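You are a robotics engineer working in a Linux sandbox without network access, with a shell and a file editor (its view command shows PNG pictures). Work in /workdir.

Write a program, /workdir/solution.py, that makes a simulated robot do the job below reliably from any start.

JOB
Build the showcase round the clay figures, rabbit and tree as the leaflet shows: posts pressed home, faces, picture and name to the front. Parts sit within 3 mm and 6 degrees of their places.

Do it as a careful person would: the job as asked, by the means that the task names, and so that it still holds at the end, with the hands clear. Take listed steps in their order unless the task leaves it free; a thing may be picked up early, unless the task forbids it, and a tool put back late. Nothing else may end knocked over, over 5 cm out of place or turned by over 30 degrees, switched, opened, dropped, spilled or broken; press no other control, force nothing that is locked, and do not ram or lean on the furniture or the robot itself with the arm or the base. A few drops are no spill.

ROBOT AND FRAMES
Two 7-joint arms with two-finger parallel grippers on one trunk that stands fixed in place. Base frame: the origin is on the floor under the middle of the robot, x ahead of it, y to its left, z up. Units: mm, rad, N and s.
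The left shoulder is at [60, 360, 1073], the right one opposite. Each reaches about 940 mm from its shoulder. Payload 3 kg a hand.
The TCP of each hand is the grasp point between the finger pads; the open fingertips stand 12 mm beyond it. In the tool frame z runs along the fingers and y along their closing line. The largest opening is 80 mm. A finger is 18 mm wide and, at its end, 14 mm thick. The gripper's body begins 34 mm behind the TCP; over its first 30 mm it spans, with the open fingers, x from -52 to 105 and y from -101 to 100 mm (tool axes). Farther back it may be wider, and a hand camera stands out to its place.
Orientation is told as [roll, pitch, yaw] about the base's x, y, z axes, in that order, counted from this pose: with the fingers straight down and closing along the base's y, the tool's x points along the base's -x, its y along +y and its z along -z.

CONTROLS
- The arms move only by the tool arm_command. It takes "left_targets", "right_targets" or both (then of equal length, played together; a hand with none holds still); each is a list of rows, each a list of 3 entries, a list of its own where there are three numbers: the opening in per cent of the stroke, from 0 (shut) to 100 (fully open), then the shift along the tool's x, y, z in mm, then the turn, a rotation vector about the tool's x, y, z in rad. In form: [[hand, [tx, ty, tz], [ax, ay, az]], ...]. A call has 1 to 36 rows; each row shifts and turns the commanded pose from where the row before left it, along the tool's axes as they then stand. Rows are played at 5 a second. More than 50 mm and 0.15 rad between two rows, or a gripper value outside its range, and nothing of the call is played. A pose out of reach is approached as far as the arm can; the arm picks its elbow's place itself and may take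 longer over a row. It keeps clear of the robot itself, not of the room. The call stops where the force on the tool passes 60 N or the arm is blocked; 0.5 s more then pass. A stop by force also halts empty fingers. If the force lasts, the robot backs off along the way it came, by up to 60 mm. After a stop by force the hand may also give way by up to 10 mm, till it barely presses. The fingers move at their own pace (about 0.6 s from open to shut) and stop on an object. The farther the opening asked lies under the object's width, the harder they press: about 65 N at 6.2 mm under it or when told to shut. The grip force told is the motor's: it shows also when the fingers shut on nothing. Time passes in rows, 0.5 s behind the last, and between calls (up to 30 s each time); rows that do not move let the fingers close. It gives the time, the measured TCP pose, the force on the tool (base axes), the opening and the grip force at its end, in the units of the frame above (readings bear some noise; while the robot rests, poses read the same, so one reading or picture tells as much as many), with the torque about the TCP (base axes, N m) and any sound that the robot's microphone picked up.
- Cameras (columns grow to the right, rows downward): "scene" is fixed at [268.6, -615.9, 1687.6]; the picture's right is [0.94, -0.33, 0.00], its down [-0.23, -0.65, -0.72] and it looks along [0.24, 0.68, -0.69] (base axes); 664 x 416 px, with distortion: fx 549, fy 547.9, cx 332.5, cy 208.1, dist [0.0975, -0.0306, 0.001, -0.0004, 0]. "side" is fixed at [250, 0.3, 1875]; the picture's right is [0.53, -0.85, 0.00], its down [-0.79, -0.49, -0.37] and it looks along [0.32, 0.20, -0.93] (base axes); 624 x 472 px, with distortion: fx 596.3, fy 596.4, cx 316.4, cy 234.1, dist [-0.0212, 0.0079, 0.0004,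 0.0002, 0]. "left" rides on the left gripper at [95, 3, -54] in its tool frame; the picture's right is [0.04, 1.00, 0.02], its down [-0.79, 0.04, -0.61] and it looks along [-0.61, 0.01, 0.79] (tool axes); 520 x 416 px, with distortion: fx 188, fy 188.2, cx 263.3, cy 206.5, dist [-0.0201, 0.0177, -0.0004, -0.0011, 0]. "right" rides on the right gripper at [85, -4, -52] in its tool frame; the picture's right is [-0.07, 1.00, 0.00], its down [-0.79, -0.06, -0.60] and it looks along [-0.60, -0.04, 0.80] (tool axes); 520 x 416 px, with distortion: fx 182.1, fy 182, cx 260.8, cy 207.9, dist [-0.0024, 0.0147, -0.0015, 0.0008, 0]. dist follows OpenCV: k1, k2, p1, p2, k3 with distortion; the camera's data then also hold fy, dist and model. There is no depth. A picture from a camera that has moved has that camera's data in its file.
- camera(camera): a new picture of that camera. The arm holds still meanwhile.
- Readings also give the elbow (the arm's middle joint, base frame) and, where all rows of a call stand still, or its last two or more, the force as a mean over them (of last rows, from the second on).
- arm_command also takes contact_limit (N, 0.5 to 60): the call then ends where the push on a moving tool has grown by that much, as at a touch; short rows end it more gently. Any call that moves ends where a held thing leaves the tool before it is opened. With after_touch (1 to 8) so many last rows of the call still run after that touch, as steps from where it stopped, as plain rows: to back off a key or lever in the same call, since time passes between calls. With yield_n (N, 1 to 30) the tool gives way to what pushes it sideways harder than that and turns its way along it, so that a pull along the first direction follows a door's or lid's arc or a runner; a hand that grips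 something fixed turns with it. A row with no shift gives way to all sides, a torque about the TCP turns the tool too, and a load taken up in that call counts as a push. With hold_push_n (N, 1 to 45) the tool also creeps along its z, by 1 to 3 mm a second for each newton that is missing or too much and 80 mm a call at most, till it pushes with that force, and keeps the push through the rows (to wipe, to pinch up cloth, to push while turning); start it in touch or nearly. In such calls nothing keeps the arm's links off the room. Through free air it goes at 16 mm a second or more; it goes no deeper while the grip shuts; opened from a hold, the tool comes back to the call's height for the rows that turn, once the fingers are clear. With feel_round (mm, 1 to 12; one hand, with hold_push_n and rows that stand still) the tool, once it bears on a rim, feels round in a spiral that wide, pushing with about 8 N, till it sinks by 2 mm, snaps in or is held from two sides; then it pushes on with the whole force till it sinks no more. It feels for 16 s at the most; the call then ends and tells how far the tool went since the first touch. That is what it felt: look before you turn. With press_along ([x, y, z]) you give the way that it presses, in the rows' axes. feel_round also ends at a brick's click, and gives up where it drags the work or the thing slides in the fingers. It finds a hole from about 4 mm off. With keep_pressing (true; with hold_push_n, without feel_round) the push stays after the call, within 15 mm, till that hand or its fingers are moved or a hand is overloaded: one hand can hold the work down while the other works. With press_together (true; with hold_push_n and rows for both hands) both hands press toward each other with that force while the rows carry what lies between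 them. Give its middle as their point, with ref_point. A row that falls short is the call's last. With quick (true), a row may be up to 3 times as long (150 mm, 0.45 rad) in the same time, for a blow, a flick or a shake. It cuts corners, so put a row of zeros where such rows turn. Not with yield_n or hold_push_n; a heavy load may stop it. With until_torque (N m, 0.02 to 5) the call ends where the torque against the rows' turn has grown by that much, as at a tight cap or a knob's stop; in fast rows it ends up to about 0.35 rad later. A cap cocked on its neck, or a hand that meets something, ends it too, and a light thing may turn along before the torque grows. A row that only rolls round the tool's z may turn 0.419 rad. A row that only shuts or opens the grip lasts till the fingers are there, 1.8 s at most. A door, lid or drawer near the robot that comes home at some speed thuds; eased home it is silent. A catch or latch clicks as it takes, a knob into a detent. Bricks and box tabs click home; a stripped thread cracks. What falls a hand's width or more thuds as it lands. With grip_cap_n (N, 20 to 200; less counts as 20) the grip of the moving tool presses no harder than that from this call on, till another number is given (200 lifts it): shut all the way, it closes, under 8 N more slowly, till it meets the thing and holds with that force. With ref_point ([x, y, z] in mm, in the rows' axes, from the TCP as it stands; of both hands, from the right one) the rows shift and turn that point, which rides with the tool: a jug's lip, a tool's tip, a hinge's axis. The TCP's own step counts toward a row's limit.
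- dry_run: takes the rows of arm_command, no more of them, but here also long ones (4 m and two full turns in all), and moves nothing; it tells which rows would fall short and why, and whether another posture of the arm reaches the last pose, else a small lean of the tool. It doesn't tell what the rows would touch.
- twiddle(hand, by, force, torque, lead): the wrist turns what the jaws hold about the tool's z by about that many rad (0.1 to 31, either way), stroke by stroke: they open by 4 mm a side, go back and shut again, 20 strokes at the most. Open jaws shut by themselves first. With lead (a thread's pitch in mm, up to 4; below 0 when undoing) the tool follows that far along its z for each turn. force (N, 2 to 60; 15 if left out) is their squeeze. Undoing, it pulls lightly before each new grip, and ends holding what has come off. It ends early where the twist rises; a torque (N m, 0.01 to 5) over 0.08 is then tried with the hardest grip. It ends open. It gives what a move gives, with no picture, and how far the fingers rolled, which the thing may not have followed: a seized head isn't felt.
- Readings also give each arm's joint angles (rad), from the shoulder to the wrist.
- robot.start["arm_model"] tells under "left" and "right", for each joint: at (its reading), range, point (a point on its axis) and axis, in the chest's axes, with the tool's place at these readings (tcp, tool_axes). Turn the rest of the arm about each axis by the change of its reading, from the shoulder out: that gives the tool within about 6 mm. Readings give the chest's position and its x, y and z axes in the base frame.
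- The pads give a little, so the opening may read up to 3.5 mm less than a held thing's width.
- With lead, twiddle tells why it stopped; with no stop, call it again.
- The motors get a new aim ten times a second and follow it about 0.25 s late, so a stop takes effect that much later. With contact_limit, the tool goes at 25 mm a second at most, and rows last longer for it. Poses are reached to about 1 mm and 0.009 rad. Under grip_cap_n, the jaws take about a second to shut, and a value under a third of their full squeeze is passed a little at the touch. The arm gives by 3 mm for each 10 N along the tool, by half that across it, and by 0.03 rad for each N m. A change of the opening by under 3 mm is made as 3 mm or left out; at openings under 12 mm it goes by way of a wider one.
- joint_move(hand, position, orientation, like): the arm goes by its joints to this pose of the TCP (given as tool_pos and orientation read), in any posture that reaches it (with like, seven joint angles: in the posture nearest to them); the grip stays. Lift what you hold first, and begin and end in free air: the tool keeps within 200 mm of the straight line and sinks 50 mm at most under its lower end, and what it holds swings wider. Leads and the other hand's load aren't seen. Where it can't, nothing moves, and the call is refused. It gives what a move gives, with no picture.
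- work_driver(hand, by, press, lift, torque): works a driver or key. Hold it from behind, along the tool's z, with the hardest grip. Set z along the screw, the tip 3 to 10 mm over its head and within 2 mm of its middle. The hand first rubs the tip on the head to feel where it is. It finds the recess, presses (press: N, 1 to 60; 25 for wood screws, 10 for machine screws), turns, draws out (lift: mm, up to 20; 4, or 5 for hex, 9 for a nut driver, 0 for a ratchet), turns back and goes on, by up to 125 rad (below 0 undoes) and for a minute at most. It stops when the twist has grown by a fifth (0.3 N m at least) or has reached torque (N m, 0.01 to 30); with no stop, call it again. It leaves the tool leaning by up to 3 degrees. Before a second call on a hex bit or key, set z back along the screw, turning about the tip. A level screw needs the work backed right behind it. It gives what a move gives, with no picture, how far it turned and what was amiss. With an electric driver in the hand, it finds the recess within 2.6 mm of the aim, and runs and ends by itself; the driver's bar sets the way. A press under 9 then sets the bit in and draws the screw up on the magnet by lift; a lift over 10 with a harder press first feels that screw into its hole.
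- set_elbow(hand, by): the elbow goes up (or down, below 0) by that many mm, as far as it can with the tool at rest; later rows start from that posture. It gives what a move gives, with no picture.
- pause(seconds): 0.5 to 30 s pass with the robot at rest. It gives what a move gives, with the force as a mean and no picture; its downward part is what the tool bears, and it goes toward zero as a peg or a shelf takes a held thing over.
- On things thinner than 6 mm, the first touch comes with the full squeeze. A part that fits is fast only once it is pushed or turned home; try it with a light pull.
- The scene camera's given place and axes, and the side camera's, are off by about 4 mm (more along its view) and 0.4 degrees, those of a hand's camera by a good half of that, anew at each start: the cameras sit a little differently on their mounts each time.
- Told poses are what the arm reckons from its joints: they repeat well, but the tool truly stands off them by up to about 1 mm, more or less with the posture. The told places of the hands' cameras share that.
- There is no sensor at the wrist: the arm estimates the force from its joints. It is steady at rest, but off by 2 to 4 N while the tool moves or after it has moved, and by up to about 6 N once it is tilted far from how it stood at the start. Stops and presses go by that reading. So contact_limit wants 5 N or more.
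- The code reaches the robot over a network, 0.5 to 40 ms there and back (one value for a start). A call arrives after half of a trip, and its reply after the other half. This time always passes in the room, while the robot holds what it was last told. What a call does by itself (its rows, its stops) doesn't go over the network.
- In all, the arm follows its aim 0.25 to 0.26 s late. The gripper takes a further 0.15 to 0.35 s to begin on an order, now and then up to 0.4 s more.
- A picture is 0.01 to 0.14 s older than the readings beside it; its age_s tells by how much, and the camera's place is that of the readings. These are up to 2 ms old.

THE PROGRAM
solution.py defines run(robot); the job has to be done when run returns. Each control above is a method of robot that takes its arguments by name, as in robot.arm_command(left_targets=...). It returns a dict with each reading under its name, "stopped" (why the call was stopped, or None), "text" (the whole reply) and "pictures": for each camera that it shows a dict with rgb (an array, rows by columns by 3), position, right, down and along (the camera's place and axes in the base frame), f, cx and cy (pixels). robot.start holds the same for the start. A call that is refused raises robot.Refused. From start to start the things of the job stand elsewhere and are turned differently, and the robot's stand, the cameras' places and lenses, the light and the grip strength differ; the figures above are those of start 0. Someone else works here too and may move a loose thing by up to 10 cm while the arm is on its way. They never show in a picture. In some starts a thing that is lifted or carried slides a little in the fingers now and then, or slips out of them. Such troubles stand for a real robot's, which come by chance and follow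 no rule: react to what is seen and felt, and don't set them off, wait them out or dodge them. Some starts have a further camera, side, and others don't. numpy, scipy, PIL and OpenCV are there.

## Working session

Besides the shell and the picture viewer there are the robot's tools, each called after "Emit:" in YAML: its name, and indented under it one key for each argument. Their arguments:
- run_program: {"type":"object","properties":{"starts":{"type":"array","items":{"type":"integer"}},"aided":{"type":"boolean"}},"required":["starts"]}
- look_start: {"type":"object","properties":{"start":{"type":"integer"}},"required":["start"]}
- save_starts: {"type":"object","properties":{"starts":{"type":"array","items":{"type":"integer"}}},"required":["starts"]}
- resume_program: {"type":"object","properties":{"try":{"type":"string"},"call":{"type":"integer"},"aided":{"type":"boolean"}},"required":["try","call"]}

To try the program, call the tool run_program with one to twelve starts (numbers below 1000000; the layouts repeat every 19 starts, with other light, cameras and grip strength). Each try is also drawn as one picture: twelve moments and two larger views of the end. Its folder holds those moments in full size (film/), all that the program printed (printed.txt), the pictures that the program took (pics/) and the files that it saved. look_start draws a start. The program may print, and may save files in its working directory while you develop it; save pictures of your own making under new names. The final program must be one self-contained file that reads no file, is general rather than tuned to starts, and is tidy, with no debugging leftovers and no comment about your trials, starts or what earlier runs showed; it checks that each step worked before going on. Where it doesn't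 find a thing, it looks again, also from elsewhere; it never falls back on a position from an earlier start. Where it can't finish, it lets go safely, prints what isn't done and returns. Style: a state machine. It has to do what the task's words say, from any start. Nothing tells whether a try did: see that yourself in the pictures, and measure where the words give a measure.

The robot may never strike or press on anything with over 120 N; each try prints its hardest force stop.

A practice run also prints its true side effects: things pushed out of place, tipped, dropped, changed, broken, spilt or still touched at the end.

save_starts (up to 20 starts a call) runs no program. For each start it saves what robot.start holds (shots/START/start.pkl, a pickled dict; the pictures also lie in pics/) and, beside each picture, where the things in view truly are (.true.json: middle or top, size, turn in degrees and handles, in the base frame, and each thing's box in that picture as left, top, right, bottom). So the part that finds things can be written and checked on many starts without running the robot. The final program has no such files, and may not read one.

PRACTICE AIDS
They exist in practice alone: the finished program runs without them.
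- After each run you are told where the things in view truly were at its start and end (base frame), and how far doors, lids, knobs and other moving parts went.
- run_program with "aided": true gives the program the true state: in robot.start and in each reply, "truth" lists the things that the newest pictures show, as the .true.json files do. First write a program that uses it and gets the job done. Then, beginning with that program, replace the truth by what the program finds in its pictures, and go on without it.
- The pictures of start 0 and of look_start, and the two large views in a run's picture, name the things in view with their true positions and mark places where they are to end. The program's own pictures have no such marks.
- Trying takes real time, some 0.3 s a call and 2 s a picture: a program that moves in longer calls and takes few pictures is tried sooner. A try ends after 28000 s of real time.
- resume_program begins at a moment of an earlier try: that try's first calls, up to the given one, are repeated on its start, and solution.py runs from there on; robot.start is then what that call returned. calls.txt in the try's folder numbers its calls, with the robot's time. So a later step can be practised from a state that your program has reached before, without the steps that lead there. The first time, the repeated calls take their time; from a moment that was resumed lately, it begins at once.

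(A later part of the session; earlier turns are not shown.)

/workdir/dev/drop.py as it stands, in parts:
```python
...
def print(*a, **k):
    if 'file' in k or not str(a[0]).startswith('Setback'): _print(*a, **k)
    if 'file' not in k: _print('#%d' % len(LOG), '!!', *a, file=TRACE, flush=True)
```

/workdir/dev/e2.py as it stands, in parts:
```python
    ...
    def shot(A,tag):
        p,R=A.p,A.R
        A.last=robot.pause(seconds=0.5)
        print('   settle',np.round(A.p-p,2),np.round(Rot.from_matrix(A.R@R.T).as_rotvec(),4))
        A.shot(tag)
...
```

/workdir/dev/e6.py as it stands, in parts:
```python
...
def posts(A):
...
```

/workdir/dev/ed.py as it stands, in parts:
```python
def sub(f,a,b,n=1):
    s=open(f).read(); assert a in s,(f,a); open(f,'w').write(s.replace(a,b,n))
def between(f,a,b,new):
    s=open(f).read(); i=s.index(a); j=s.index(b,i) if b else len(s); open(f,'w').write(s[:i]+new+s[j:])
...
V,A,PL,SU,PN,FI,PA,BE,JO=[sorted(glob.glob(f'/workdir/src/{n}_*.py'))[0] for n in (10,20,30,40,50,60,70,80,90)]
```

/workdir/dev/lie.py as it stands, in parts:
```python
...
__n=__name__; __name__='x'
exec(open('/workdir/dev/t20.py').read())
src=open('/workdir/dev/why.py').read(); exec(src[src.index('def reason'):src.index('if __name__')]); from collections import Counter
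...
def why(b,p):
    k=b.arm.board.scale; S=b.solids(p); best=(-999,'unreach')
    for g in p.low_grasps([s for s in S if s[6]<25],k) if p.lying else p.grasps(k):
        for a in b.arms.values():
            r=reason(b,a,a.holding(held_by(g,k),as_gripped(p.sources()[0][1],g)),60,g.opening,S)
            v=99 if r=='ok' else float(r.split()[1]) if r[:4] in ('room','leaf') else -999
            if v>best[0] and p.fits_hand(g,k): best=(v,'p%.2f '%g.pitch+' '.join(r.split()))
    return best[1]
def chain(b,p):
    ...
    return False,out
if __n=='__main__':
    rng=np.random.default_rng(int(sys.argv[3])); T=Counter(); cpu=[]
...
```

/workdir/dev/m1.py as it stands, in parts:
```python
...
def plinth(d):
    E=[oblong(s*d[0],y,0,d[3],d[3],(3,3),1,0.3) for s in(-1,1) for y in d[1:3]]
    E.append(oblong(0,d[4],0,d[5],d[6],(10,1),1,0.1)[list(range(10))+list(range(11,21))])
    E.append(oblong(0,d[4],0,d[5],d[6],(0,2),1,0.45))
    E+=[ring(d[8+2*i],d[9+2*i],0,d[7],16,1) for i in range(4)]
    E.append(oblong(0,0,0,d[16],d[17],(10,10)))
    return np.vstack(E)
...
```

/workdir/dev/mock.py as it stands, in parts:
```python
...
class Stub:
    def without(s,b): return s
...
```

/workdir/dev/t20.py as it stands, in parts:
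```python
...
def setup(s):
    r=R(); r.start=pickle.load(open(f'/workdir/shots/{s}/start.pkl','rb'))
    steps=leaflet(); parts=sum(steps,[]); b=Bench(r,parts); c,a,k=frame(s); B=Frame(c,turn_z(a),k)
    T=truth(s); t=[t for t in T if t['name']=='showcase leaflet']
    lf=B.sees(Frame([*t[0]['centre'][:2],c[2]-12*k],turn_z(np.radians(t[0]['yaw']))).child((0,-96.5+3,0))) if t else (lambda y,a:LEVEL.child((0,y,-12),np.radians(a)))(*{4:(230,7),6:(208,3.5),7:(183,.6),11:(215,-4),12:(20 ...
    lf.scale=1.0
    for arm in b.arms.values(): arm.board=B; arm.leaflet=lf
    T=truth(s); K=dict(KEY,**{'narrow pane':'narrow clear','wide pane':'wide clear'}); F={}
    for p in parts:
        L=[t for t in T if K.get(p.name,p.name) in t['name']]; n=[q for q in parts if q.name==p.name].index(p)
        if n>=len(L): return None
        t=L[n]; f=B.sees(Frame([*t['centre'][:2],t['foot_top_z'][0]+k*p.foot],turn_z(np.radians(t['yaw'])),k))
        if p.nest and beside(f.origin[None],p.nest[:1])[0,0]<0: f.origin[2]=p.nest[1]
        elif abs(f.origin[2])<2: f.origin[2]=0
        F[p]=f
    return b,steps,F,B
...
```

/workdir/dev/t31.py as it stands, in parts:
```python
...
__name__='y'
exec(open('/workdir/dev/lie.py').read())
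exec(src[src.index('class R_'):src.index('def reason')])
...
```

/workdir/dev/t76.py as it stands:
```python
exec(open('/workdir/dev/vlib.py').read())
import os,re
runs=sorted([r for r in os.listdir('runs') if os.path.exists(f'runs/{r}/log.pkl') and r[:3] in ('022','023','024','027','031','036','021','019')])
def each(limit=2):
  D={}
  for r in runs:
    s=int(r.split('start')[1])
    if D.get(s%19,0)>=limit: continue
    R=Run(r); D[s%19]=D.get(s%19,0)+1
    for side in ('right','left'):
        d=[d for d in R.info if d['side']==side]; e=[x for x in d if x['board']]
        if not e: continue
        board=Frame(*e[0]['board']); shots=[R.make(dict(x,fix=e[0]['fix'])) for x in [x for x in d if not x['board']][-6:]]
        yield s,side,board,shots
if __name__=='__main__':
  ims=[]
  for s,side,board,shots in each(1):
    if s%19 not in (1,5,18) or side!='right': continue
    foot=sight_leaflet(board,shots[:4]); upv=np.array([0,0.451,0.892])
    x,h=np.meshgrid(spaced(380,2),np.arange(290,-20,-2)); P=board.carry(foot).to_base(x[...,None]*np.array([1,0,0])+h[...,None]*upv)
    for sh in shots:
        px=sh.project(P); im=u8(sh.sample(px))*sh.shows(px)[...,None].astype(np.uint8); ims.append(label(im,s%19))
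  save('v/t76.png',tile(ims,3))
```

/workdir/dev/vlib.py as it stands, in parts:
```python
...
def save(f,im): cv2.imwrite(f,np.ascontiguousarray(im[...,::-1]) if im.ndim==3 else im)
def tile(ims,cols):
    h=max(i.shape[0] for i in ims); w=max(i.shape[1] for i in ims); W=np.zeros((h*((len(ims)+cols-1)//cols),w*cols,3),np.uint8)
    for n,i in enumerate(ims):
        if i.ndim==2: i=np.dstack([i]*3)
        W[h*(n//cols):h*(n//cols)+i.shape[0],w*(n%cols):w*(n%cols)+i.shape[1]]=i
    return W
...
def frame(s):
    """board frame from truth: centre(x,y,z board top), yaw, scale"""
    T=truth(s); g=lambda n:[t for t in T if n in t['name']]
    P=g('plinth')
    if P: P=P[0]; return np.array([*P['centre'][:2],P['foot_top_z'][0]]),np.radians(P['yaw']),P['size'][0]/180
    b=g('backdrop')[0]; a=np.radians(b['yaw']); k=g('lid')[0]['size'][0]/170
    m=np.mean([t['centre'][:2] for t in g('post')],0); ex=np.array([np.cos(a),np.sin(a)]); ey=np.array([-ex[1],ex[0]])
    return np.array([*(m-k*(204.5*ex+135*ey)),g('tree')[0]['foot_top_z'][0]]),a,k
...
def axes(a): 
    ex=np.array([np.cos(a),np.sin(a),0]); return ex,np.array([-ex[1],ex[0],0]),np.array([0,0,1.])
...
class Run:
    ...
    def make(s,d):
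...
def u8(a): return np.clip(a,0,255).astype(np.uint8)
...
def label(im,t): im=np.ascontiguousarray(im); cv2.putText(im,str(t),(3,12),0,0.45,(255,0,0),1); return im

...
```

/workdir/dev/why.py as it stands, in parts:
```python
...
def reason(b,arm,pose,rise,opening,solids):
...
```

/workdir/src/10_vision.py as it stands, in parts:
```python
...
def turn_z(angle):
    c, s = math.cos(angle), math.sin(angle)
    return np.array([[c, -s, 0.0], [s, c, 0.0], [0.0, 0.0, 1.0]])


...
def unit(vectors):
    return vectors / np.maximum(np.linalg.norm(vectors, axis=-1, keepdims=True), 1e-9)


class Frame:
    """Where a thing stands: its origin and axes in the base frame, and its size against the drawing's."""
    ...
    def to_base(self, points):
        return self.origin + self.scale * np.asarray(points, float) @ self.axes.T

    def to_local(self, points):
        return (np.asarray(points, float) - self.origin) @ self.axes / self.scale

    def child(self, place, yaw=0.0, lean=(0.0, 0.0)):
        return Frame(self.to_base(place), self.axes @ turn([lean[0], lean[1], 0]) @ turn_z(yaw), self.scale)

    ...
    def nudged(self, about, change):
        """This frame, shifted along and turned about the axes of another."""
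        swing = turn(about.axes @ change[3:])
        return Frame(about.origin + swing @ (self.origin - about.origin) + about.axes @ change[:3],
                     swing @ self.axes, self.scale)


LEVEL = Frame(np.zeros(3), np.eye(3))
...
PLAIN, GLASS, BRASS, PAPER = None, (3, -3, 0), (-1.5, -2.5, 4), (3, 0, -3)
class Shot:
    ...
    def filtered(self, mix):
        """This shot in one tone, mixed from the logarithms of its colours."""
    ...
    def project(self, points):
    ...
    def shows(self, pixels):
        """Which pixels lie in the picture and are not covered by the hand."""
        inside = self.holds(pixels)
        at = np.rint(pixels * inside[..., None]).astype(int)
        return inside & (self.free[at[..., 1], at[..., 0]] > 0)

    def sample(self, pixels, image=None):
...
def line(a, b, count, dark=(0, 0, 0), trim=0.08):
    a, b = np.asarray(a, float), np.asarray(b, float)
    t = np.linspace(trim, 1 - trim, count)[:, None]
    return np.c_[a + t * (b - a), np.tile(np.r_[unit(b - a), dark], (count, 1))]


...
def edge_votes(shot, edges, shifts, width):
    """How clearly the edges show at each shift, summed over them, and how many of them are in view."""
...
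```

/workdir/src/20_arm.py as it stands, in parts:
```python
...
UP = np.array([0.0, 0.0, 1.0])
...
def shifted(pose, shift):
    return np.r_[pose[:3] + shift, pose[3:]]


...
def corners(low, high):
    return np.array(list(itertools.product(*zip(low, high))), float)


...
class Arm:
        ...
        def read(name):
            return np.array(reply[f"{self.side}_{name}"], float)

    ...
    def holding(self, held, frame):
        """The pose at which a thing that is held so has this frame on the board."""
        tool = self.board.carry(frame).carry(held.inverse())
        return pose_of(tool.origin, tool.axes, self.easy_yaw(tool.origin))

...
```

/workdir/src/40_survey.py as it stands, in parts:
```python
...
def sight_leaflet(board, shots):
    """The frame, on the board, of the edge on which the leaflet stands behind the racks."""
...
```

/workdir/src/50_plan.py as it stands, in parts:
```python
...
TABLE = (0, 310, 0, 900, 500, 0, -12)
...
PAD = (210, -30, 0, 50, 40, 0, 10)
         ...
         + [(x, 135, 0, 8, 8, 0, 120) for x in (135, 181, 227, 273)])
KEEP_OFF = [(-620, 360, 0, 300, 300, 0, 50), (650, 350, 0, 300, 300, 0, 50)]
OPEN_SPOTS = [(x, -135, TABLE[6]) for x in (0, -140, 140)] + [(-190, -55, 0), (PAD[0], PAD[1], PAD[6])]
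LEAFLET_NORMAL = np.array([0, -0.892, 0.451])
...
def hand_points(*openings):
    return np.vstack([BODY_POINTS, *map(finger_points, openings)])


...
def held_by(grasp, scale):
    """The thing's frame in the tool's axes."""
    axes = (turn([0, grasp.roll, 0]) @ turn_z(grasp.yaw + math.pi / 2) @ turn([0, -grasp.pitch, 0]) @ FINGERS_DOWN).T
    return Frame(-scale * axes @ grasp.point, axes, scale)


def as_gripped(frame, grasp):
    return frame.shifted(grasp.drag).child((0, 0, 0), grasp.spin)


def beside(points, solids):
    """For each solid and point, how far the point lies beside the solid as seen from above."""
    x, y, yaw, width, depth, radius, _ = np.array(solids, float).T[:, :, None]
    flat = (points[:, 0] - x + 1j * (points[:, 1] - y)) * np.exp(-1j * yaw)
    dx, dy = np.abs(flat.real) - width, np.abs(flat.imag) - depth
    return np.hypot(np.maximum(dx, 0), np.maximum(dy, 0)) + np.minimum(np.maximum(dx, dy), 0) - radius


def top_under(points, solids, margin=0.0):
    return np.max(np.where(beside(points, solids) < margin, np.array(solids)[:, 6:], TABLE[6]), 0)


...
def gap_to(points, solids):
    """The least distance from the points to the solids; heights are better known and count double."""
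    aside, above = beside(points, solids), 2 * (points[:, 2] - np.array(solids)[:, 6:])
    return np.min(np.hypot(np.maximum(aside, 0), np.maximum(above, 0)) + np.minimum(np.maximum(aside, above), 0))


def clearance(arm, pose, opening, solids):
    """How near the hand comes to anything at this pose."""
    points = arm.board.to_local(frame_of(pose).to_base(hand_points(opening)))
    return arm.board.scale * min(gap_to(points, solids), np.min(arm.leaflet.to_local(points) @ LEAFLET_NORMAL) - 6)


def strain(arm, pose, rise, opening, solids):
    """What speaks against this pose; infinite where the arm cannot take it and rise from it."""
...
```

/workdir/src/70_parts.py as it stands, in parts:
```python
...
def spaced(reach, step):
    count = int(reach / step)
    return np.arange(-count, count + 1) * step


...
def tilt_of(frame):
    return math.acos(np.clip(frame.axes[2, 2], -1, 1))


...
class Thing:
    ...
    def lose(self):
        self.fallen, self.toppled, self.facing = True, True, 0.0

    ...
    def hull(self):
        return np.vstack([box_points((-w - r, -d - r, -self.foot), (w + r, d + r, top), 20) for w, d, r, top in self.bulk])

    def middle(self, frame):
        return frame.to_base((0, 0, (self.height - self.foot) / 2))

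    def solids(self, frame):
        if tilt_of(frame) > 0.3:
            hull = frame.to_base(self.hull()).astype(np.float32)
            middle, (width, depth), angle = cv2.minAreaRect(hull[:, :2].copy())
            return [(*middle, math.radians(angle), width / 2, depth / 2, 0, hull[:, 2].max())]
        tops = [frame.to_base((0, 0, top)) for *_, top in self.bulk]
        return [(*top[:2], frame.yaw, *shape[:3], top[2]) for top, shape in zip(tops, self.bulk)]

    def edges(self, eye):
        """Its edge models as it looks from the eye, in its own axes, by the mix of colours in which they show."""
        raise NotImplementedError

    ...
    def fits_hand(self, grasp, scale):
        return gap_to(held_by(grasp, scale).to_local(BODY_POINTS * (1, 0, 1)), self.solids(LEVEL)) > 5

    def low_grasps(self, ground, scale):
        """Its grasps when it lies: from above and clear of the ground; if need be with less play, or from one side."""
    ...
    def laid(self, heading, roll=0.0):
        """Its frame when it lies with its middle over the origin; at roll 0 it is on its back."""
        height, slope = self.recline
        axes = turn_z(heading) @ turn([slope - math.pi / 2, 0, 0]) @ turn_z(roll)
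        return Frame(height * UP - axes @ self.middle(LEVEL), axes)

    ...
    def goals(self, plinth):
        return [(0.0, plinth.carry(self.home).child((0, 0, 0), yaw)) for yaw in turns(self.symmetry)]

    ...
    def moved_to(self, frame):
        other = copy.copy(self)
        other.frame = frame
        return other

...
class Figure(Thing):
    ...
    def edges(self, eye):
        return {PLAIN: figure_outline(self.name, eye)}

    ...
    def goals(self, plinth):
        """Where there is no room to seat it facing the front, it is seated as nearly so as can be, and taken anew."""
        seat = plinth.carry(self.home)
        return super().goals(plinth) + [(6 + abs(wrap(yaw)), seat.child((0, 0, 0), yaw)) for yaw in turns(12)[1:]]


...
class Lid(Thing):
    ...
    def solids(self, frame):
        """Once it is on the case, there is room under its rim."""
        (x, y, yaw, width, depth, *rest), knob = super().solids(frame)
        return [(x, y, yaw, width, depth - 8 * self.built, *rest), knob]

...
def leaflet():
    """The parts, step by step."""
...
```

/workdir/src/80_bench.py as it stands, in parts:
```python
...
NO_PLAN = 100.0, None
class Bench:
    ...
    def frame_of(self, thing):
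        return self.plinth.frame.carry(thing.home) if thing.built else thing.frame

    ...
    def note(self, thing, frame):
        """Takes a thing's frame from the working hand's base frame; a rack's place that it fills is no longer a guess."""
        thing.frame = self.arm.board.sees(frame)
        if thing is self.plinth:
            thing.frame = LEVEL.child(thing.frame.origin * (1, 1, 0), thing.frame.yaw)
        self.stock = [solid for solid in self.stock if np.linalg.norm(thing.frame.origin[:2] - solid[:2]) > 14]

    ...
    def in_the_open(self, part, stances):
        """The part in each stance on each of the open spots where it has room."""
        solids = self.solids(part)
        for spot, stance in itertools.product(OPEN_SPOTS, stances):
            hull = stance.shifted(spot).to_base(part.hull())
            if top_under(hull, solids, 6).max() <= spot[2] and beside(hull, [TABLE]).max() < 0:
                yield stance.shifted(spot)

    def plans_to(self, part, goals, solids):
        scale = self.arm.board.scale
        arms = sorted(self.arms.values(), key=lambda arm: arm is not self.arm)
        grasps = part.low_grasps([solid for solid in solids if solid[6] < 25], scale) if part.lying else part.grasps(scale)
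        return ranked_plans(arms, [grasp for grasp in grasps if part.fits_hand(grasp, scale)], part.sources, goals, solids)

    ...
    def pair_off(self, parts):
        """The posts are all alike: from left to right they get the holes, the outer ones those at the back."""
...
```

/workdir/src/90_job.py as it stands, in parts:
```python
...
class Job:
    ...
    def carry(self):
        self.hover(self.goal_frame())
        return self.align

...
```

```bash
cd /workdir && cat dev/ed.py && sed -n '/^class Frame/,/^class Shot/p' src/10_vision.py && sed -n '/def without/,/^    def /p' src/10_vision.py && grep -n "leaflet\|LEAFLET" src/*.py dev/mock.py dev/trace.py dev/mkresume.py | cut -c1-170
```

```text
def sub(f,a,b,n=1):
    s=open(f).read(); assert a in s,(f,a); open(f,'w').write(s.replace(a,b,n))
def between(f,a,b,new):
    s=open(f).read(); i=s.index(a); j=s.index(b,i) if b else len(s); open(f,'w').write(s[:i]+new+s[j:])
import glob
V,A,PL,SU,PN,FI,PA,BE,JO=[sorted(glob.glob(f'/workdir/src/{n}_*.py'))[0] for n in (10,20,30,40,50,60,70,80,90)]
class Frame:
    """Where a thing stands: its origin and axes in the base frame, and its size against the drawing's."""

    def __init__(self, origin, axes, scale=1.0):
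        self.origin, self.axes, self.scale = np.array(origin, float), np.array(axes, float), scale

    @property
    def yaw(self):
        return math.atan2(self.axes[1, 0], self.axes[0, 0])

    def to_base(self, points):
        return self.origin + self.scale * np.asarray(points, float) @ self.axes.T

    def to_local(self, points):
        return (np.asarray(points, float) - self.origin) @ self.axes / self.scale

    def child(self, place, yaw=0.0, lean=(0.0, 0.0)):
        return Frame(self.to_base(place), self.axes @ turn([lean[0], lean[1], 0]) @ turn_z(yaw), self.scale)

    def carry(self, inner):
        """The frame that is given in this one's axes, in the base frame."""
        return Frame(self.to_base(inner.origin), self.axes @ inner.axes, self.scale * inner.scale)

    def inverse(self):
        return Frame(self.to_local(np.zeros(3)), self.axes.T, 1 / self.scale)

    def sees(self, other):
        """The other frame in this one's axes."""
        return self.inverse().carry(other)

    def edges(self, rows):
        return np.c_[self.to_base(rows[:, :3]), rows[:, 3:6] @ self.axes.T, rows[:, 6:9] @ self.axes.T]

    def shifted(self, way):
        return Frame(self.origin + way, self.axes, self.scale)

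    def nudged(self, about, change):
        """This frame, shifted along and turned about the axes of another."""
        swing = turn(about.axes @ change[3:])
        return Frame(about.origin + swing @ (self.origin - about.origin) + about.axes @ change[:3],
                     swing @ self.axes, self.scale)


LEVEL = Frame(np.zeros(3), np.eye(3))

# Mixes of the colours: the picture as it is, and those in which glass, brass and paper show dark.
PLAIN, GLASS, BRASS, PAPER = None, (3, -3, 0), (-1.5, -2.5, 4), (3, 0, -3)


class Shot:
    def without(self, body):
        """This shot with what the body covers left out."""
        other = copy.copy(self)
        other.free, other.maps = self.free.copy(), {}
        cv2.fillConvexPoly(other.free, cv2.convexHull(np.rint(self.project(body)).astype(np.int32)), 0)
        return other

    def filtered(self, mix):
src/00_head.py:1:"""Builds the showcase round the clay figures in the leaflet's order, guided by the hands' cameras and by touch."""
src/20_arm.py:87:        self.fix, self.board, self.leaflet = np.zeros(6), None, None
src/40_survey.py:28:def sight_leaflet(board, shots):
src/40_survey.py:29:    """The frame, on the board, of the edge on which the leaflet stands behind the racks."""
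src/40_survey.py:44:    """Finds the plinth and the leaflet with this hand's camera and learns how that camera sits on the hand."""
src/40_survey.py:58:            arm.fix, arm.board, arm.leaflet = fix, board, sight_leaflet(board, shots[:4])
src/50_plan.py:20:LEAFLET_NORMAL = np.array([0, -0.892, 0.451])
src/50_plan.py:95:    return arm.board.scale * min(gap_to(points, solids), np.min(arm.leaflet.to_local(points) @ LEAFLET_NORMAL) - 6)
src/70_parts.py:604:def leaflet():
src/80_bench.py:54:        leaflet_gap = arm.leaflet.to_local(points) @ LEAFLET_NORMAL
src/80_bench.py:55:        return arm.board.scale * max(np.max(tops + margin - points[:, 2]), np.max(margin - leaflet_gap) / LEAFLET_NORMAL[2])
src/90_job.py:13:        self.robot, self.steps = robot, leaflet()
dev/mock.py:10:        b,steps,F,B=setup(n); s.start=b.arm.robot.start; s.B=B; s.F=F; s.leaflet=b.arm.leaflet; s.plinth=b.plinth; s.F[s.plinth]=LEVEL
dev/mock.py:54:            d=np.min(s.leaflet.to_local(P)@LEAFLET_NORMAL)
dev/mock.py:55:            if d<5: s.flag('leaflet',d)
dev/mock.py:60:def survey(arm,g): arm.board,arm.leaflet=W.B,W.leaflet
dev/trace.py:33:            for a in self.bench.arms.values(): _p('  ', a.side, a.board.origin, '%.2f %.4f' % (np.degrees(a.board.yaw), a.board.scale), a.fix * [1, 1, 1, 
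dev/mkresume.py:9:    A[k]=dict(board=fr(a.board),leaflet=fr(a.leaflet),fix=ds[-1]['fix'].tolist(),tone=R.make(ds[-1]).tone.tolist(),yaw=float(ds[-1]['pose'][3]) if k==st
dev/mkresume.py:18:        s = _S['arms'][k]; a.board, a.leaflet, a.fix, a.tones = F(s['board']), F(s['leaflet']), np.array(s['fix']), [np.array(s['tone'], np.float32)] *
dev/mkresume.py:20:        _p('  ', a.side, a.board.origin, 'leaflet', _f(a.leaflet))
```

```bash
cd /workdir && cat > /tmp/e.py <<'E'
exec(open('/workdir/dev/ed.py').read())
between(SU,'def sight_leaflet','def survey','''def sight_leaflet(board, shots):
    """The frame, on the board, of the lower right corner of the leaflet that leans behind the racks.

    Its sides and the dark pictures in its last row tell where it ends; in doubt it is taken to reach farther."""
    def votes(frame, edges, shifts, mix, width):
        rows, ways = board.carry(frame).edges(edges), board.to_base(shifts) - board.origin
        return sum(edge_votes(shot.filtered(mix), rows, ways, width)[0] for shot in shots)

    def uprights(places, low, high, count):
        slope = np.cross(LEAFLET_NORMAL, (1, 0, 0))
        return np.vstack([line((x, 0, 0) + low * slope, (x, 0, 0) + high * slope, count, (dark, 0, 0), 0)
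                          for x, dark in zip(places, itertools.cycle((1, -1)))])

    for box in (((-290, -95, 0), (300, 168, 0)), ((-270, 130, 0), (-120, 145, 105)), ((120, 125, 0), (290, 150, 120))):
        shots = [shot.without(board.to_base(corners(*box))) for shot in shots]
    feet = [Frame((0, 205, TABLE[6]), turn_z(yaw), 1 / board.scale) for yaw in spaced(0.2, 0.01)]
    shifts = np.outer(spaced(45, 1.5), (0, 1, 0))
    found = np.array([votes(foot, line((-160, 0, 0), (160, 0, 0), 40, UP, 0), shifts, PAPER, 2) for foot in feet])
    if found.max() <= 25:
        return LEVEL.child((400, 180, TABLE[6]))
    which, where = np.unravel_index(np.argmax(found), found.shape)
    foot, shifts = feet[which].shifted(shifts[where]), np.outer(spaced(140, 2), feet[which].axes[:, 0])
    found = (votes(foot, uprights((-210, 210), 10, 200, 12), shifts, PAPER, 3)
             + votes(foot, uprights((-59, 16, 89, 171), 32, 66, 8), shifts, PLAIN, 3))
    return Frame(foot.to_base((210, 0, 0)) + shifts[found >= found.max() - max(0.25 * found.max(), 15)][-1], foot.axes)


''')
sub(PN,'''def clearance(arm, pose, opening, solids):
    """How near the hand comes to anything at this pose."""
    points = arm.board.to_local(frame_of(pose).to_base(hand_points(opening)))
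    return arm.board.scale * min(gap_to(points, solids), np.min(arm.leaflet.to_local(points) @ LEAFLET_NORMAL) - 6)
''','''def off_leaflet(points, leaflet):
    """How far each point lies in front of the leaflet; one that is well beside it counts as far off."""
    points = leaflet.to_local(points)
    return np.where(points[:, 0] < 12, points @ LEAFLET_NORMAL, math.inf)


def clearance(arm, pose, opening, solids):
    """How near the hand comes to anything at this pose."""
    points = arm.board.to_local(frame_of(pose).to_base(hand_points(opening)))
    return arm.board.scale * min(gap_to(points, solids), off_leaflet(points, arm.leaflet).min() - 6)
''')
sub(BE,'leaflet_gap = arm.leaflet.to_local(points) @ LEAFLET_NORMAL','leaflet_gap = off_leaflet(points, arm.leaflet)')
s=open('/workdir/dev/t20.py').read()
s=s.replace("    lf.scale=1.0\n","    lf.scale=1.0; lf=lf.child((-lf.origin[0]/np.cos(lf.yaw)+(214+[12,50,85,-6,-72,-52,-30,4,-52,29,-65,107,-30,66,-4,-86,3,-72,83][s%19])/k,0,0))\n")
open('/workdir/dev/t20.py','w').write(s)
sub('/workdir/dev/mock.py','np.min(s.leaflet.to_local(P)@LEAFLET_NORMAL)','np.min(off_leaflet(P,s.leaflet.child((-10,0,0))))')
E
cp -r src /tmp/src_old; python3 /tmp/e.py
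cat > dev/t78.py <<'E'
# posts that fall from over their rack.  t78.py N SEED [old]
__m=__name__; __name__='x'
exec(open('/workdir/dev/lie.py').read())
def placed(s,n,mid,heading,built):
    S=setup(s)
    if not S: return None
    b,steps,F,B=S; posts=[q for q in b.parts if isinstance(q,Post)]
    for q in b.parts:
        b.note(q,B.carry(F[q]))
        if isinstance(q,Figure): q.built=True; q.frame=q.home
    b.pair_off(posts); posts.sort(key=lambda q:q.frame.origin[0]); p=posts[n]
    for q in posts:
        if q is not p and built: q.built=True; q.frame=q.home
    b.stock=[]; sol=[x for x in b.solids(p) if x not in KEEP_OFF]; low=[x for x in sol if x[6]<25]; tall=[x for x in sol if x[6]>=25]
    xy=np.r_[mid(p.frame.origin)[:2],0]; f=p.laid(heading).shifted(xy); r=8
    m=p.middle(f); ax=unit(f.axes[:,2]*(1,1,0)); L=(p.height+p.foot)/2; u=np.linspace(-L,L,15); P=m+np.outer(u,ax)
    if beside(P,tall).min()<r: return None
    g=top_under(P,low,0); g2=top_under(P,low,r-3)
    best=min(((np.max(g-k*u),k) for k in np.linspace(-.5,.5,41)),key=lambda x:x[0]+abs(x[1])*.01)
    if np.max(g2-best[1]*u)>best[0]+3: return None
    f=f.nudged(Frame(m,np.eye(3)),np.r_[0,0,best[0]+r-m[2],np.cross(ax,UP)*np.arctan(best[1])])
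    if off_leaflet(f.to_base(p.hull()),b.arm.leaflet.child((-25,0,0))).min()<0: return None
    if 'old' in sys.argv:
        for a in b.arms.values(): a.leaflet=a.leaflet.child((2000,0,0))
    p.frame=f; p.lose(); return b,p
def report(s,b,p,T):
    f=p.frame; ok,out=chain(b,p); T[ok]+=1
    if not ok or '-v' in sys.argv: print('OK' if ok else 'NO','L%d'%s,p.middle(f).round(),'ax%d'%np.degrees(np.arctan2(f.axes[1,2],f.axes[0,2])),'t%d'%np.degrees(tilt_of(f)),out,why(b,p) if not ok else '',flush=True)
if __m=='__main__':
    T=Counter(); rng=np.random.default_rng(int(sys.argv[2]))
    for s,mid,ax in ((0,(335,174),38),(1,(298,184),148)):
        S=placed(s,3,lambda o:np.array(mid),np.radians(ax-90),True); sys.argv.append('-v'); S and report(s,*S,Counter()); sys.argv.pop()
    while sum(T.values())<int(sys.argv[1]):
        s=int(rng.integers(19)); h=rng.uniform(0,2*np.pi); d=rng.uniform(35,75); e=rng.normal(0,15,3)
        S=placed(s,rng.integers(4),lambda o:o+d*np.array([-np.sin(h),np.cos(h),0])+e,h+rng.normal(0,.4),True)
        if S: report(s,*S,T)
    print(T)
E
(OMP_NUM_THREADS=1 timeout 550 python3 dev/t78.py 50 1 old > /tmp/o1 2>&1 &) ; OMP_NUM_THREADS=1 timeout 560 python3 dev/t78.py 50 1; sleep 5; head -2 /tmp/o1; tail -1 /tmp/o1
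```

```text
Traceback (most recent call last):
  File "/workdir/dev/t78.py", line 32, in <module>
TypeError: Thing.sources() missing 1 required positional argument: 'grasp'Traceback (most recent call last):
  File "/workdir/dev/t78.py", line 32, in <module>
    S=placed(s,3,lambda o:np.array(mid),np.radians(ax-90),True); sys.argv.append('-v'); S and report(s,*S,Counter()); sys.argv.pop()
                                                                                              ~~~~~~^^^^^^^^^^^^^^^^
  File "/workdir/dev/t78.py", line 28, in report
    if not ok or '-v' in sys.argv: print('OK' if ok else 'NO','L%d'%s,p.middle(f).round(),'ax%d'%np.degrees(np.arctan2(f.axes[1,2],f.axes[0,2])),'t%d'%np.degrees(tilt_of(f)),out,why(b,p) if not ok else '',flush=True)
                                                                                                                                                                                  ~~~^^^^^
  File "<string>", line 37, in why
TypeError: Thing.sources() missing 1 required positional argument: 'grasp'
```

```bash
cd /workdir; sed -i 's/p.sources()\[0\]/p.sources(g)[0]/' dev/lie.py
(OMP_NUM_THREADS=1 timeout 550 python3 dev/t78.py 50 1 old > /tmp/o1 2>&1 &) ; OMP_NUM_THREADS=1 timeout 560 python3 dev/t78.py 50 1; sleep 5; head -2 /tmp/o1; tail -1 /tmp/o1
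```

```text
NO L0 [335. 174.   9.] ax38 t102 [] p-1.92 room 0.9 [650 350 0 300 300 0 50] pt [-10 101 -35]
OK L1 [298. 184.  -4.] ax148 t90 ['r z32 p1.46>bed140', 'r z90 p1.11>up75'] 
NO L4 [310. 173.  13.] ax46 t105 [] p1.92 ok
NO L8 [330. 178.  -4.] ax-9 t90 [] p-1.69 room -0.8 [ 5 32 0 290 125 0 0] pt [-9 40 2]
NO L2 [ 78. 141.  17.] ax175 t97 [] p1.69 ok
NO L13 [ 78. 172.  11.] ax149 t102 [] p-2.15 room -3.2 [ 75 60 0 8 8 0 122] pt [ 0 -101 -35]
Counter({True: 46, False: 4})
NO L0 [335. 174.   9.] ax38 t102 [] p-2.03 room -2.9 [650 350 0 300 300 0 50] pt [-10 89 -35]
NO L1 [298. 184.  -4.] ax148 t90 [] p1.46 leaflet -9
NO L5 [259. 211.  -4.] ax30 t90 [] p-2.15 leaflet -16
```

```bash
cd /workdir && python3 - <<'E'
exec(open('/workdir/dev/ed.py').read())
sub(PN,'(650, 350, 0, 300, 300, 0, 50)','(680, 350, 0, 300, 300, 0, 40)')
E
cat > dev/t79.py <<'E'
__q=__name__; __name__='x'
exec(open('/workdir/dev/t78.py').read())
for s,mid,ax in eval(sys.argv[1]):
    b,p=placed(s,3,lambda o:np.array(mid),np.radians(ax-90),True); k=b.arm.board.scale; S=b.solids(p)
    ok=[]
    for g in p.low_grasps([s for s in S if s[6]<25],k):
        if not p.fits_hand(g,k): continue
        for a in b.arms.values():
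            c=strain(a,a.holding(held_by(g,k),as_gripped(p.frame,g)),60,g.opening,S)
            if c<math.inf: ok.append((c+g.cost,a,g))
    ok.sort(key=lambda x:x[0]); print('L',s,p.middle(p.frame),len(ok),[(round(c),a.side[0],g.point.round(),round(g.pitch,2),round(g.spin,2)) for c,a,g in ok[:3]])
    beds=list(b.in_the_open(p,p.beds())); goals=p.goals(b.plinth.frame); print(' home',p.home.origin,'beds',len(beds))
    for bed in beds:
        lead=next(b.plans_to(p.moved_to(bed),goals,S),NO_PLAN)[0]
        rs=Counter(' '.join(reason(b,a,a.holding(held_by(g,k),bed.shifted(5*UP)),140,g.width+10,S).split()[:1]) for c,a,g in ok[:30])
        print('  ',p.middle(bed).round(),round(np.degrees(np.arctan2(bed.axes[1,2],bed.axes[0,2]))),'lead %d'%lead,dict(rs))
    sys.argv.append('-v'); report(s,b,p,Counter())
E
OMP_NUM_THREADS=1 timeout 560 python3 dev/t79.py "[(2,(78,141),175),(4,(310,173),46),(0,(335,174),38)]"; tail -1 /tmp/o1
```

```text
L 2 [ 78.   141.    15.68] 53 [(10, 'r', array([-1., -9., 11.]), np.float64(1.57), np.float64(-0.15)), (10, 'r', array([-1., -9., 11.]), np.float64(1.69), np.float64(-0.15)), (10, 'r', array([-1., -8., 11.]), np.float64(1.46), np.float64(-0.15))]
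 home [75. 60. 22.] beds 7
   [   0. -135.   -4.] 180 lead 14 {'room': 23, 'ok': 7}
   [   0. -135.   -4.] 0 lead 11 {'twist': 30}
   [-140. -135.   -4.] 180 lead 8 {'room': 30}
   [-140. -135.   -4.] 0 lead 11 {'twist': 30}
   [-190.  -55.    8.] 180 lead 10 {'room': 30}
   [-190.  -55.    8.] -135 lead 7 {'room': 30}
   [-190.  -55.    8.] 0 lead 52 {'twist': 30}
OK L2 [ 78. 141.  16.] ax175 t97 ['r z11 p1.46>bed0', 'r z90 p1.11>up75'] 
L 4 [310.   173.    12.73] 48 [(10, 'r', array([ 1., -9.,  9.]), np.float64(-2.03), np.float64(0.15)), (10, 'r', array([-0., -7., 10.]), np.float64(-2.15), np.float64(0.0)), (11, 'r', array([ 1., -9., 10.]), np.float64(-1.92), np.float64(0.15))]
 home [75. 60. 22.] beds 7
   [   0. -135.   -4.] 180 lead 64 {'twist': 24, 'room': 6}
   [   0. -135.   -4.] 0 lead 10 {'slack': 16, 'room': 8, 'twist': 6}
   [-140. -135.   -4.] 180 lead 100 {'twist': 24, 'room': 6}
   [-140. -135.   -4.] 0 lead 10 {'slack': 24, 'twist': 6}
   [-190.  -55.    8.] 180 lead 64 {'twist': 24, 'slack': 6}
   [-190.  -55.    8.] -135 lead 100 {'slack': 30}
   [-190.  -55.    8.] 0 lead 60 {'slack': 24, 'twist': 6}
NO L4 [310. 173.  13.] ax46 t105 [] p-2.15 ok
L 0 [335.   174.     9.28] 26 [(5, 'r', array([ 0.,  0., 32.]), np.float64(-2.03), np.float64(0.0)), (6, 'r', array([ 0.,  0., 12.]), np.float64(-2.03), np.float64(0.0)), (8, 'r', array([ 0.,  0., 32.]), np.float64(-2.03), np.float64(0.0))]
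 home [75. 60. 22.] beds 7
   [   0. -135.   -4.] 180 lead 14 {'twist': 23, 'room': 3}
   [   0. -135.   -4.] 0 lead 11 {'room': 23, 'twist': 3}
   [-140. -135.   -4.] 180 lead 57 {'twist': 23, 'room': 3}
   [-140. -135.   -4.] 0 lead 11 {'slack': 19, 'room': 4, 'twist': 3}
   [-190.  -55.    8.] 180 lead 20 {'twist': 23, 'room': 3}
   [-190.  -55.    8.] -135 lead 11 {'slack': 26}
   [-190.  -55.    8.] 0 lead 17 {'slack': 23, 'twist': 3}
NO L0 [335. 174.   9.] ax38 t102 [] p-2.03 ok
NO L5 [259. 211.  -4.] ax30 t90 [] p-2.15 leaflet -16
```

```bash
cd /workdir && cat > dev/t80.py <<'E'
__name__='x'
exec(open('/workdir/dev/t76.py').read())
ims={}
for r in runs:
    s=int(r.split('start')[1])
    if s%19 in ims: continue
    R=Run(r); best=None
    for d in R.info:
        if d['side']!='right' or not d['board']: continue
        B=Frame(*d['board']); p=B.to_local(d['pose'][:3])
        c=np.linalg.norm(p-(210,20,200))+100*abs(d['pose'][3]-B.yaw-np.pi/2)
        if best is None or c<best[0]: best=(c,d,B)
    if not best or best[0]>60: continue
    sh=R.make(best[1]); B=best[2]
    x,y=np.meshgrid(np.arange(150,600,2.),np.arange(260,-220,-2.)); P=B.to_base(np.stack([x,y,x*0-12],-1))
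    px=sh.project(P); im=u8(sh.sample(px)*1.2)*sh.shows(px)[...,None].astype(np.uint8); im=label(im,s%19)
    cv2.circle(im,((380-150)//2,(260+70)//2),32,(255,0,0),1); cv2.rectangle(im,((380-150)//2,0),(300,(260-50)//2),(255,255,0),1); ims[s%19]=im
save('v/t76.png',cv2.resize(tile([ims[k] for k in sorted(ims)],7),None,fx=.8,fy=.8,interpolation=cv2.INTER_AREA))
E
OMP_NUM_THREADS=1 python3 dev/t80.py
```

```text
(no output)
```

View /workdir/v/t76.png

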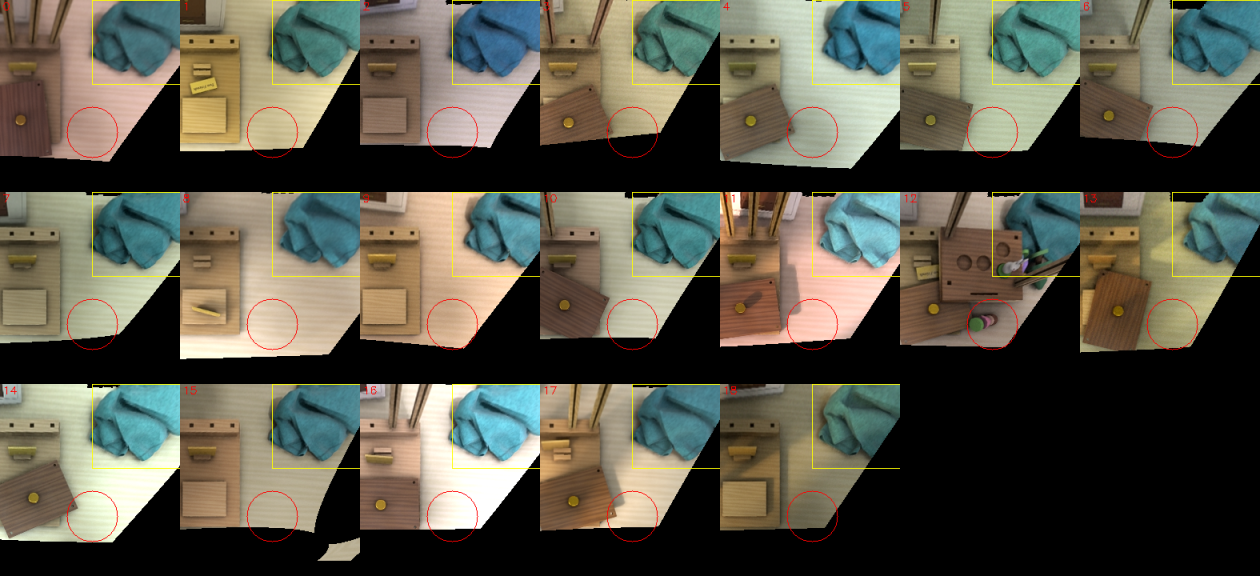

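```bash
cd /workdir && python3 - <<'E'
exec(open('/workdir/dev/ed.py').read())
sub(PN,'OPEN_SPOTS = [(x, -135, TABLE[6]) for x in (0, -140, 140)] + [(-190, -55, 0), (PAD[0], PAD[1], PAD[6])]',
'''OPEN_SPOTS = ([(x, y, TABLE[6]) for x, y in ((0, -135), (-140, -135), (140, -135), (395, -60))]
              + [(-190, -55, 0), (PAD[0], PAD[1], PAD[6])])''')
E
(OMP_NUM_THREADS=1 timeout 550 python3 dev/t78.py 70 2 > /tmp/o1 2>&1 &) ; OMP_NUM_THREADS=1 timeout 560 python3 dev/t78.py 70 1; sleep 20; tail -n +3 /tmp/o1
```

```text
OK L0 [335. 174.   9.] ax38 t102 ['r z11 p-2.03>bed395', 'r z78 p0.77>up75'] 
OK L1 [298. 184.  -4.] ax148 t90 ['r z12 p1.57>bed395', 'l z55 p-1.10>up75'] 
NO L2 [ 78. 141.  17.] ax175 t97 [] p1.69 ok
NO L13 [ 78. 172.  11.] ax149 t102 [] p-2.15 room -3.2 [ 75 60 0 8 8 0 122] pt [ 0 -101 -35]
NO L9 [ 88. 109.   8.] ax162 t90 [] p-2.03 room 1.5 [205 135 0 85 15 0 14] pt [-9 24 2]
NO L4 [104. 182.  -4.] ax162 t90 [] p1.92 room -37.2 [ 5 32 0 290 125 0 0] pt [ 9 39 12]
```

```bash
cd /workdir && pkill -f t78.py; cat dev/mkresume.py; cat build.sh; ./build.sh dev/trace.py
```

```text
# mkresume.py RUN CALL [last part index] -> dev/resume_state.py (job state at the SCAN/INSPECT that begins at that call)
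__name__='x'; exec(open('/workdir/dev/why.py').read())
import base64
run=sys.argv[1]; run=int(run) if run.isdigit() else run; call=int(sys.argv[2]); last=int(sys.argv[3]) if len(sys.argv)>3 else 13
R,b,part=bench_at(run,call); st=R.state(call); fr=lambda f:f and (f.origin.tolist(),f.axes.tolist(),float(f.scale))
A={}
for k,a in b.arms.items():
    ds=[d for d in R.info if d['side']==k and d['call']<call]
    A[k]=dict(board=fr(a.board),leaflet=fr(a.leaflet),fix=ds[-1]['fix'].tolist(),tone=R.make(ds[-1]).tone.tolist(),yaw=float(ds[-1]['pose'][3]) if k==st['arm'] else 0.)
S=dict(arms=A,arm=st['arm'],frames=[fr(p.frame) for p in b.parts],built=st['built'],plinth=fr(b.plinth.frame),stock=b.stock,last=last,start={k:v for k,v in R.start.items() if k in('arm_model','chest position')})
open('/workdir/dev/resume_state.py','w').write('''

import json
_S = json.loads(%r)
def _resumed_survey(self):
    b = self.bench; JOB[0] = self; F = lambda f: f and Frame(np.array(f[0]), np.array(f[1]), f[2])
    for k, a in b.arms.items():
        s = _S['arms'][k]; a.board, a.leaflet, a.fix, a.tones = F(s['board']), F(s['leaflet']), np.array(s['fix']), [np.array(s['tone'], np.float32)] * 2
        a.pose[3] = s['yaw'] + wrap(a.pose[3] - s['yaw']); a.aim = a.pose.copy()
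        _p('  ', a.side, a.board.origin, 'leaflet', _f(a.leaflet))
    b.arm, b.stock, b.plinth.frame = b.arms[_S['arm']], [tuple(s) for s in _S['stock']], F(_S['plinth'])
    for p, f, bu in zip(b.parts, _S['frames'], _S['built']): p.frame, p.built, p.clicked = F(f), bu, bu
    self.steps = [[p for p in step if b.parts.index(p) <= _S['last']] for step in self.steps]
    return self.scan
Job.survey = _resumed_survey
Job.finish = lambda self: None
_init = Job.__init__
def _resumed_init(self, robot):
    robot.start = {**_S['start'], **robot.pause(seconds=0.5)}; _init(self, robot)
Job.__init__ = _resumed_init
''' % json.dumps(S,default=lambda a:a.tolist()))
print(R.name,st['call'],st['state'])
#!/bin/bash
# build.sh            -> final program;  build.sh dev/x.py ... -> with logging and extra files
cd /workdir
if [ $# -eq 0 ]; then cat src/*.py > solution.py; else cat src/*.py "$@" dev/log.py > solution.py; fi
python -m py_compile solution.py && wc -l solution.py
python dev/names.py
2226 solution.py
```

Emit:
run_program:
  starts: [551,552]
  aided: true

```text
start 551: the program ran to its end; ended at 1174 s after 565 calls; force stops 0; side effects: none; picture: runs/043_start551/film.png
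truly, at the start (base frame, mm): pink clay figure middle [745.0, 222.0, 792.0], turned 80.0 degrees; purple clay figure middle [509.0, 313.0, 792.0], turned -126.0 degrees; green clay tree middle [503.0, 264.0, 795.0], turned 67.0 degrees; white clay rabbit middle [472.0, 389.0, 777.0], turned 164.0 degrees; painted blue backdrop middle [648.0, 360.0, 805.0], turned -77.0 degrees; wide clear pane middle [693.0, 370.0, 805.0], turned -77.0 degrees; narrow clear pane middle [604.0, 349.0, 805.0], turned -77.0 degrees; narrow clear pane middle [560.0, 338.0, 805.0], turned -77.0 degrees; showcase lid middle [606.0, -62.0, 775.0], turned -159.0 degrees; gold name plate middle [725.0, -38.0, 768.0], turned 103.0 degrees; grooved corner post middle [768.0, 45.0, 816.0], turned 6.0 degrees; grooved corner post middle [778.0, 0.0, 816.0], turned -82.0 degrees; grooved corner post middle [789.0, -46.0, 816.0], turned 103.0 degrees; grooved corner post middle [800.0, -91.0, 816.0], turned 103.0 degrees; oblong showcase plinth middle [603.0, 146.0, 763.0], turned -77.0 degrees; showcase work board middle [634.0, 148.0, 754.0], turned -77.0 degrees
truly, at the end (base frame, mm): pink clay figure middle [596.0, 188.0, 810.0], turned -77.0 degrees; purple clay figure middle [606.0, 147.0, 810.0], turned -76.0 degrees; green clay tree middle [646.0, 110.0, 812.0], turned 100.0 degrees; white clay rabbit middle [601.0, 99.0, 795.0], turned -77.0 degrees; painted blue backdrop middle [663.0, 160.0, 824.0], turned -77.0 degrees; wide clear pane middle [564.0, 138.0, 824.0], turned -77.0 degrees; narrow clear pane middle [596.0, 222.0, 824.0], turned 13.0 degrees; narrow clear pane middle [630.0, 74.0, 824.0], turned 13.0 degrees; showcase lid middle [614.0, 149.0, 888.0], turned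 103.0 degrees; gold name plate middle [543.0, 132.0, 780.0], turned -77.0 degrees; grooved corner post middle [645.0, 234.0, 824.0], turned 13.0 degrees; grooved corner post middle [547.0, 211.0, 824.0], turned 13.0 degrees; grooved corner post middle [581.0, 63.0, 824.0], turned -167.0 degrees; grooved corner post middle [680.0, 86.0, 824.0], turned -167.0 degrees; apple doll arm middle [621.0, 588.0, 760.0], turned -77.0 degrees; pink doll bodice middle [615.0, 662.0, 764.0], turned -77.0 degrees
Setback: the right arm did not get there (stopped in row 5 (right hand): the held thing left the tool; the commanded pose is now the measured one)
Setback: the post has slid in the fingers
The showcase is built.
cpu 197 calls 565 shots 164

start 552: the program ran to its end; ended at 1215 s after 611 calls; force stops 0; side effects: none; picture: runs/043_start552/film.png
truly, at the start (base frame, mm): pink clay figure middle [496.0, 311.0, 801.0], turned -147.0 degrees; purple clay figure middle [506.0, 270.0, 801.0], turned 77.0 degrees; green clay tree middle [474.0, 208.0, 804.0], turned 118.0 degrees; white clay rabbit middle [689.0, 122.0, 786.0], turned -72.0 degrees; painted blue backdrop middle [695.0, 261.0, 814.0], turned -95.0 degrees; wide clear pane middle [649.0, 265.0, 814.0], turned -95.0 degrees; narrow clear pane middle [603.0, 269.0, 814.0], turned -95.0 degrees; narrow clear pane middle [557.0, 272.0, 814.0], turned -95.0 degrees; showcase lid middle [467.0, -132.0, 784.0], turned 54.0 degrees; gold name plate middle [597.0, -142.0, 777.0], turned 85.0 degrees; grooved corner post middle [665.0, -75.0, 825.0], turned -100.0 degrees; grooved corner post middle [661.0, -122.0, 825.0], turned 85.0 degrees; grooved corner post middle [657.0, -169.0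, 825.0], turned 173.0 degrees; grooved corner post middle [653.0, -216.0, 825.0], turned 0.0 degrees; oblong showcase plinth middle [538.0, 74.0, 772.0], turned -95.0 degrees; showcase leaflet middle [813.0, -1.0, 881.0], turned -95.0 degrees
truly, at the end (base frame, mm): pink clay figure middle [545.0, 116.0, 819.0], turned -94.0 degrees; purple clay figure middle [541.0, 74.0, 819.0], turned -97.0 degrees; green clay tree middle [568.0, 26.0, 821.0], turned 84.0 degrees; white clay rabbit middle [521.0, 30.0, 804.0], turned -95.0 degrees; painted blue backdrop middle [600.0, 68.0, 833.0], turned -95.0 degrees; wide clear pane middle [497.0, 78.0, 833.0], turned -95.0 degrees; narrow clear pane middle [542.0, -4.0, 833.0], turned -5.0 degrees; narrow clear pane middle [555.0, 149.0, 833.0], turned -5.0 degrees; showcase lid middle [548.0, 73.0, 899.0], turned 85.0 degrees; gold name plate middle [475.0, 80.0, 789.0], turned -95.0 degrees; grooved corner post middle [606.0, 146.0, 833.0], turned -94.0 degrees; grooved corner post middle [504.0, 154.0, 833.0], turned 85.0 degrees; grooved corner post middle [491.0, 1.0, 833.0], turned 175.0 degrees; grooved corner post middle [593.0, -7.0, 833.0], turned -5.0 degrees; folded teal t-shirt middle [596.0, -693.0, 779.0], turned -93.0 degrees; apple doll arm middle [685.0, 475.0, 770.0], turned -95.0 degrees
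Setback: the post has slid in the fingers
Setback: the plinth seems to have been moved
Setback: the right arm did not get there (stopped in row 22 (right hand): the held thing left the tool; the commanded pose is now the measured one)
The showcase is built.
cpu 164 calls 611 shots 177
```

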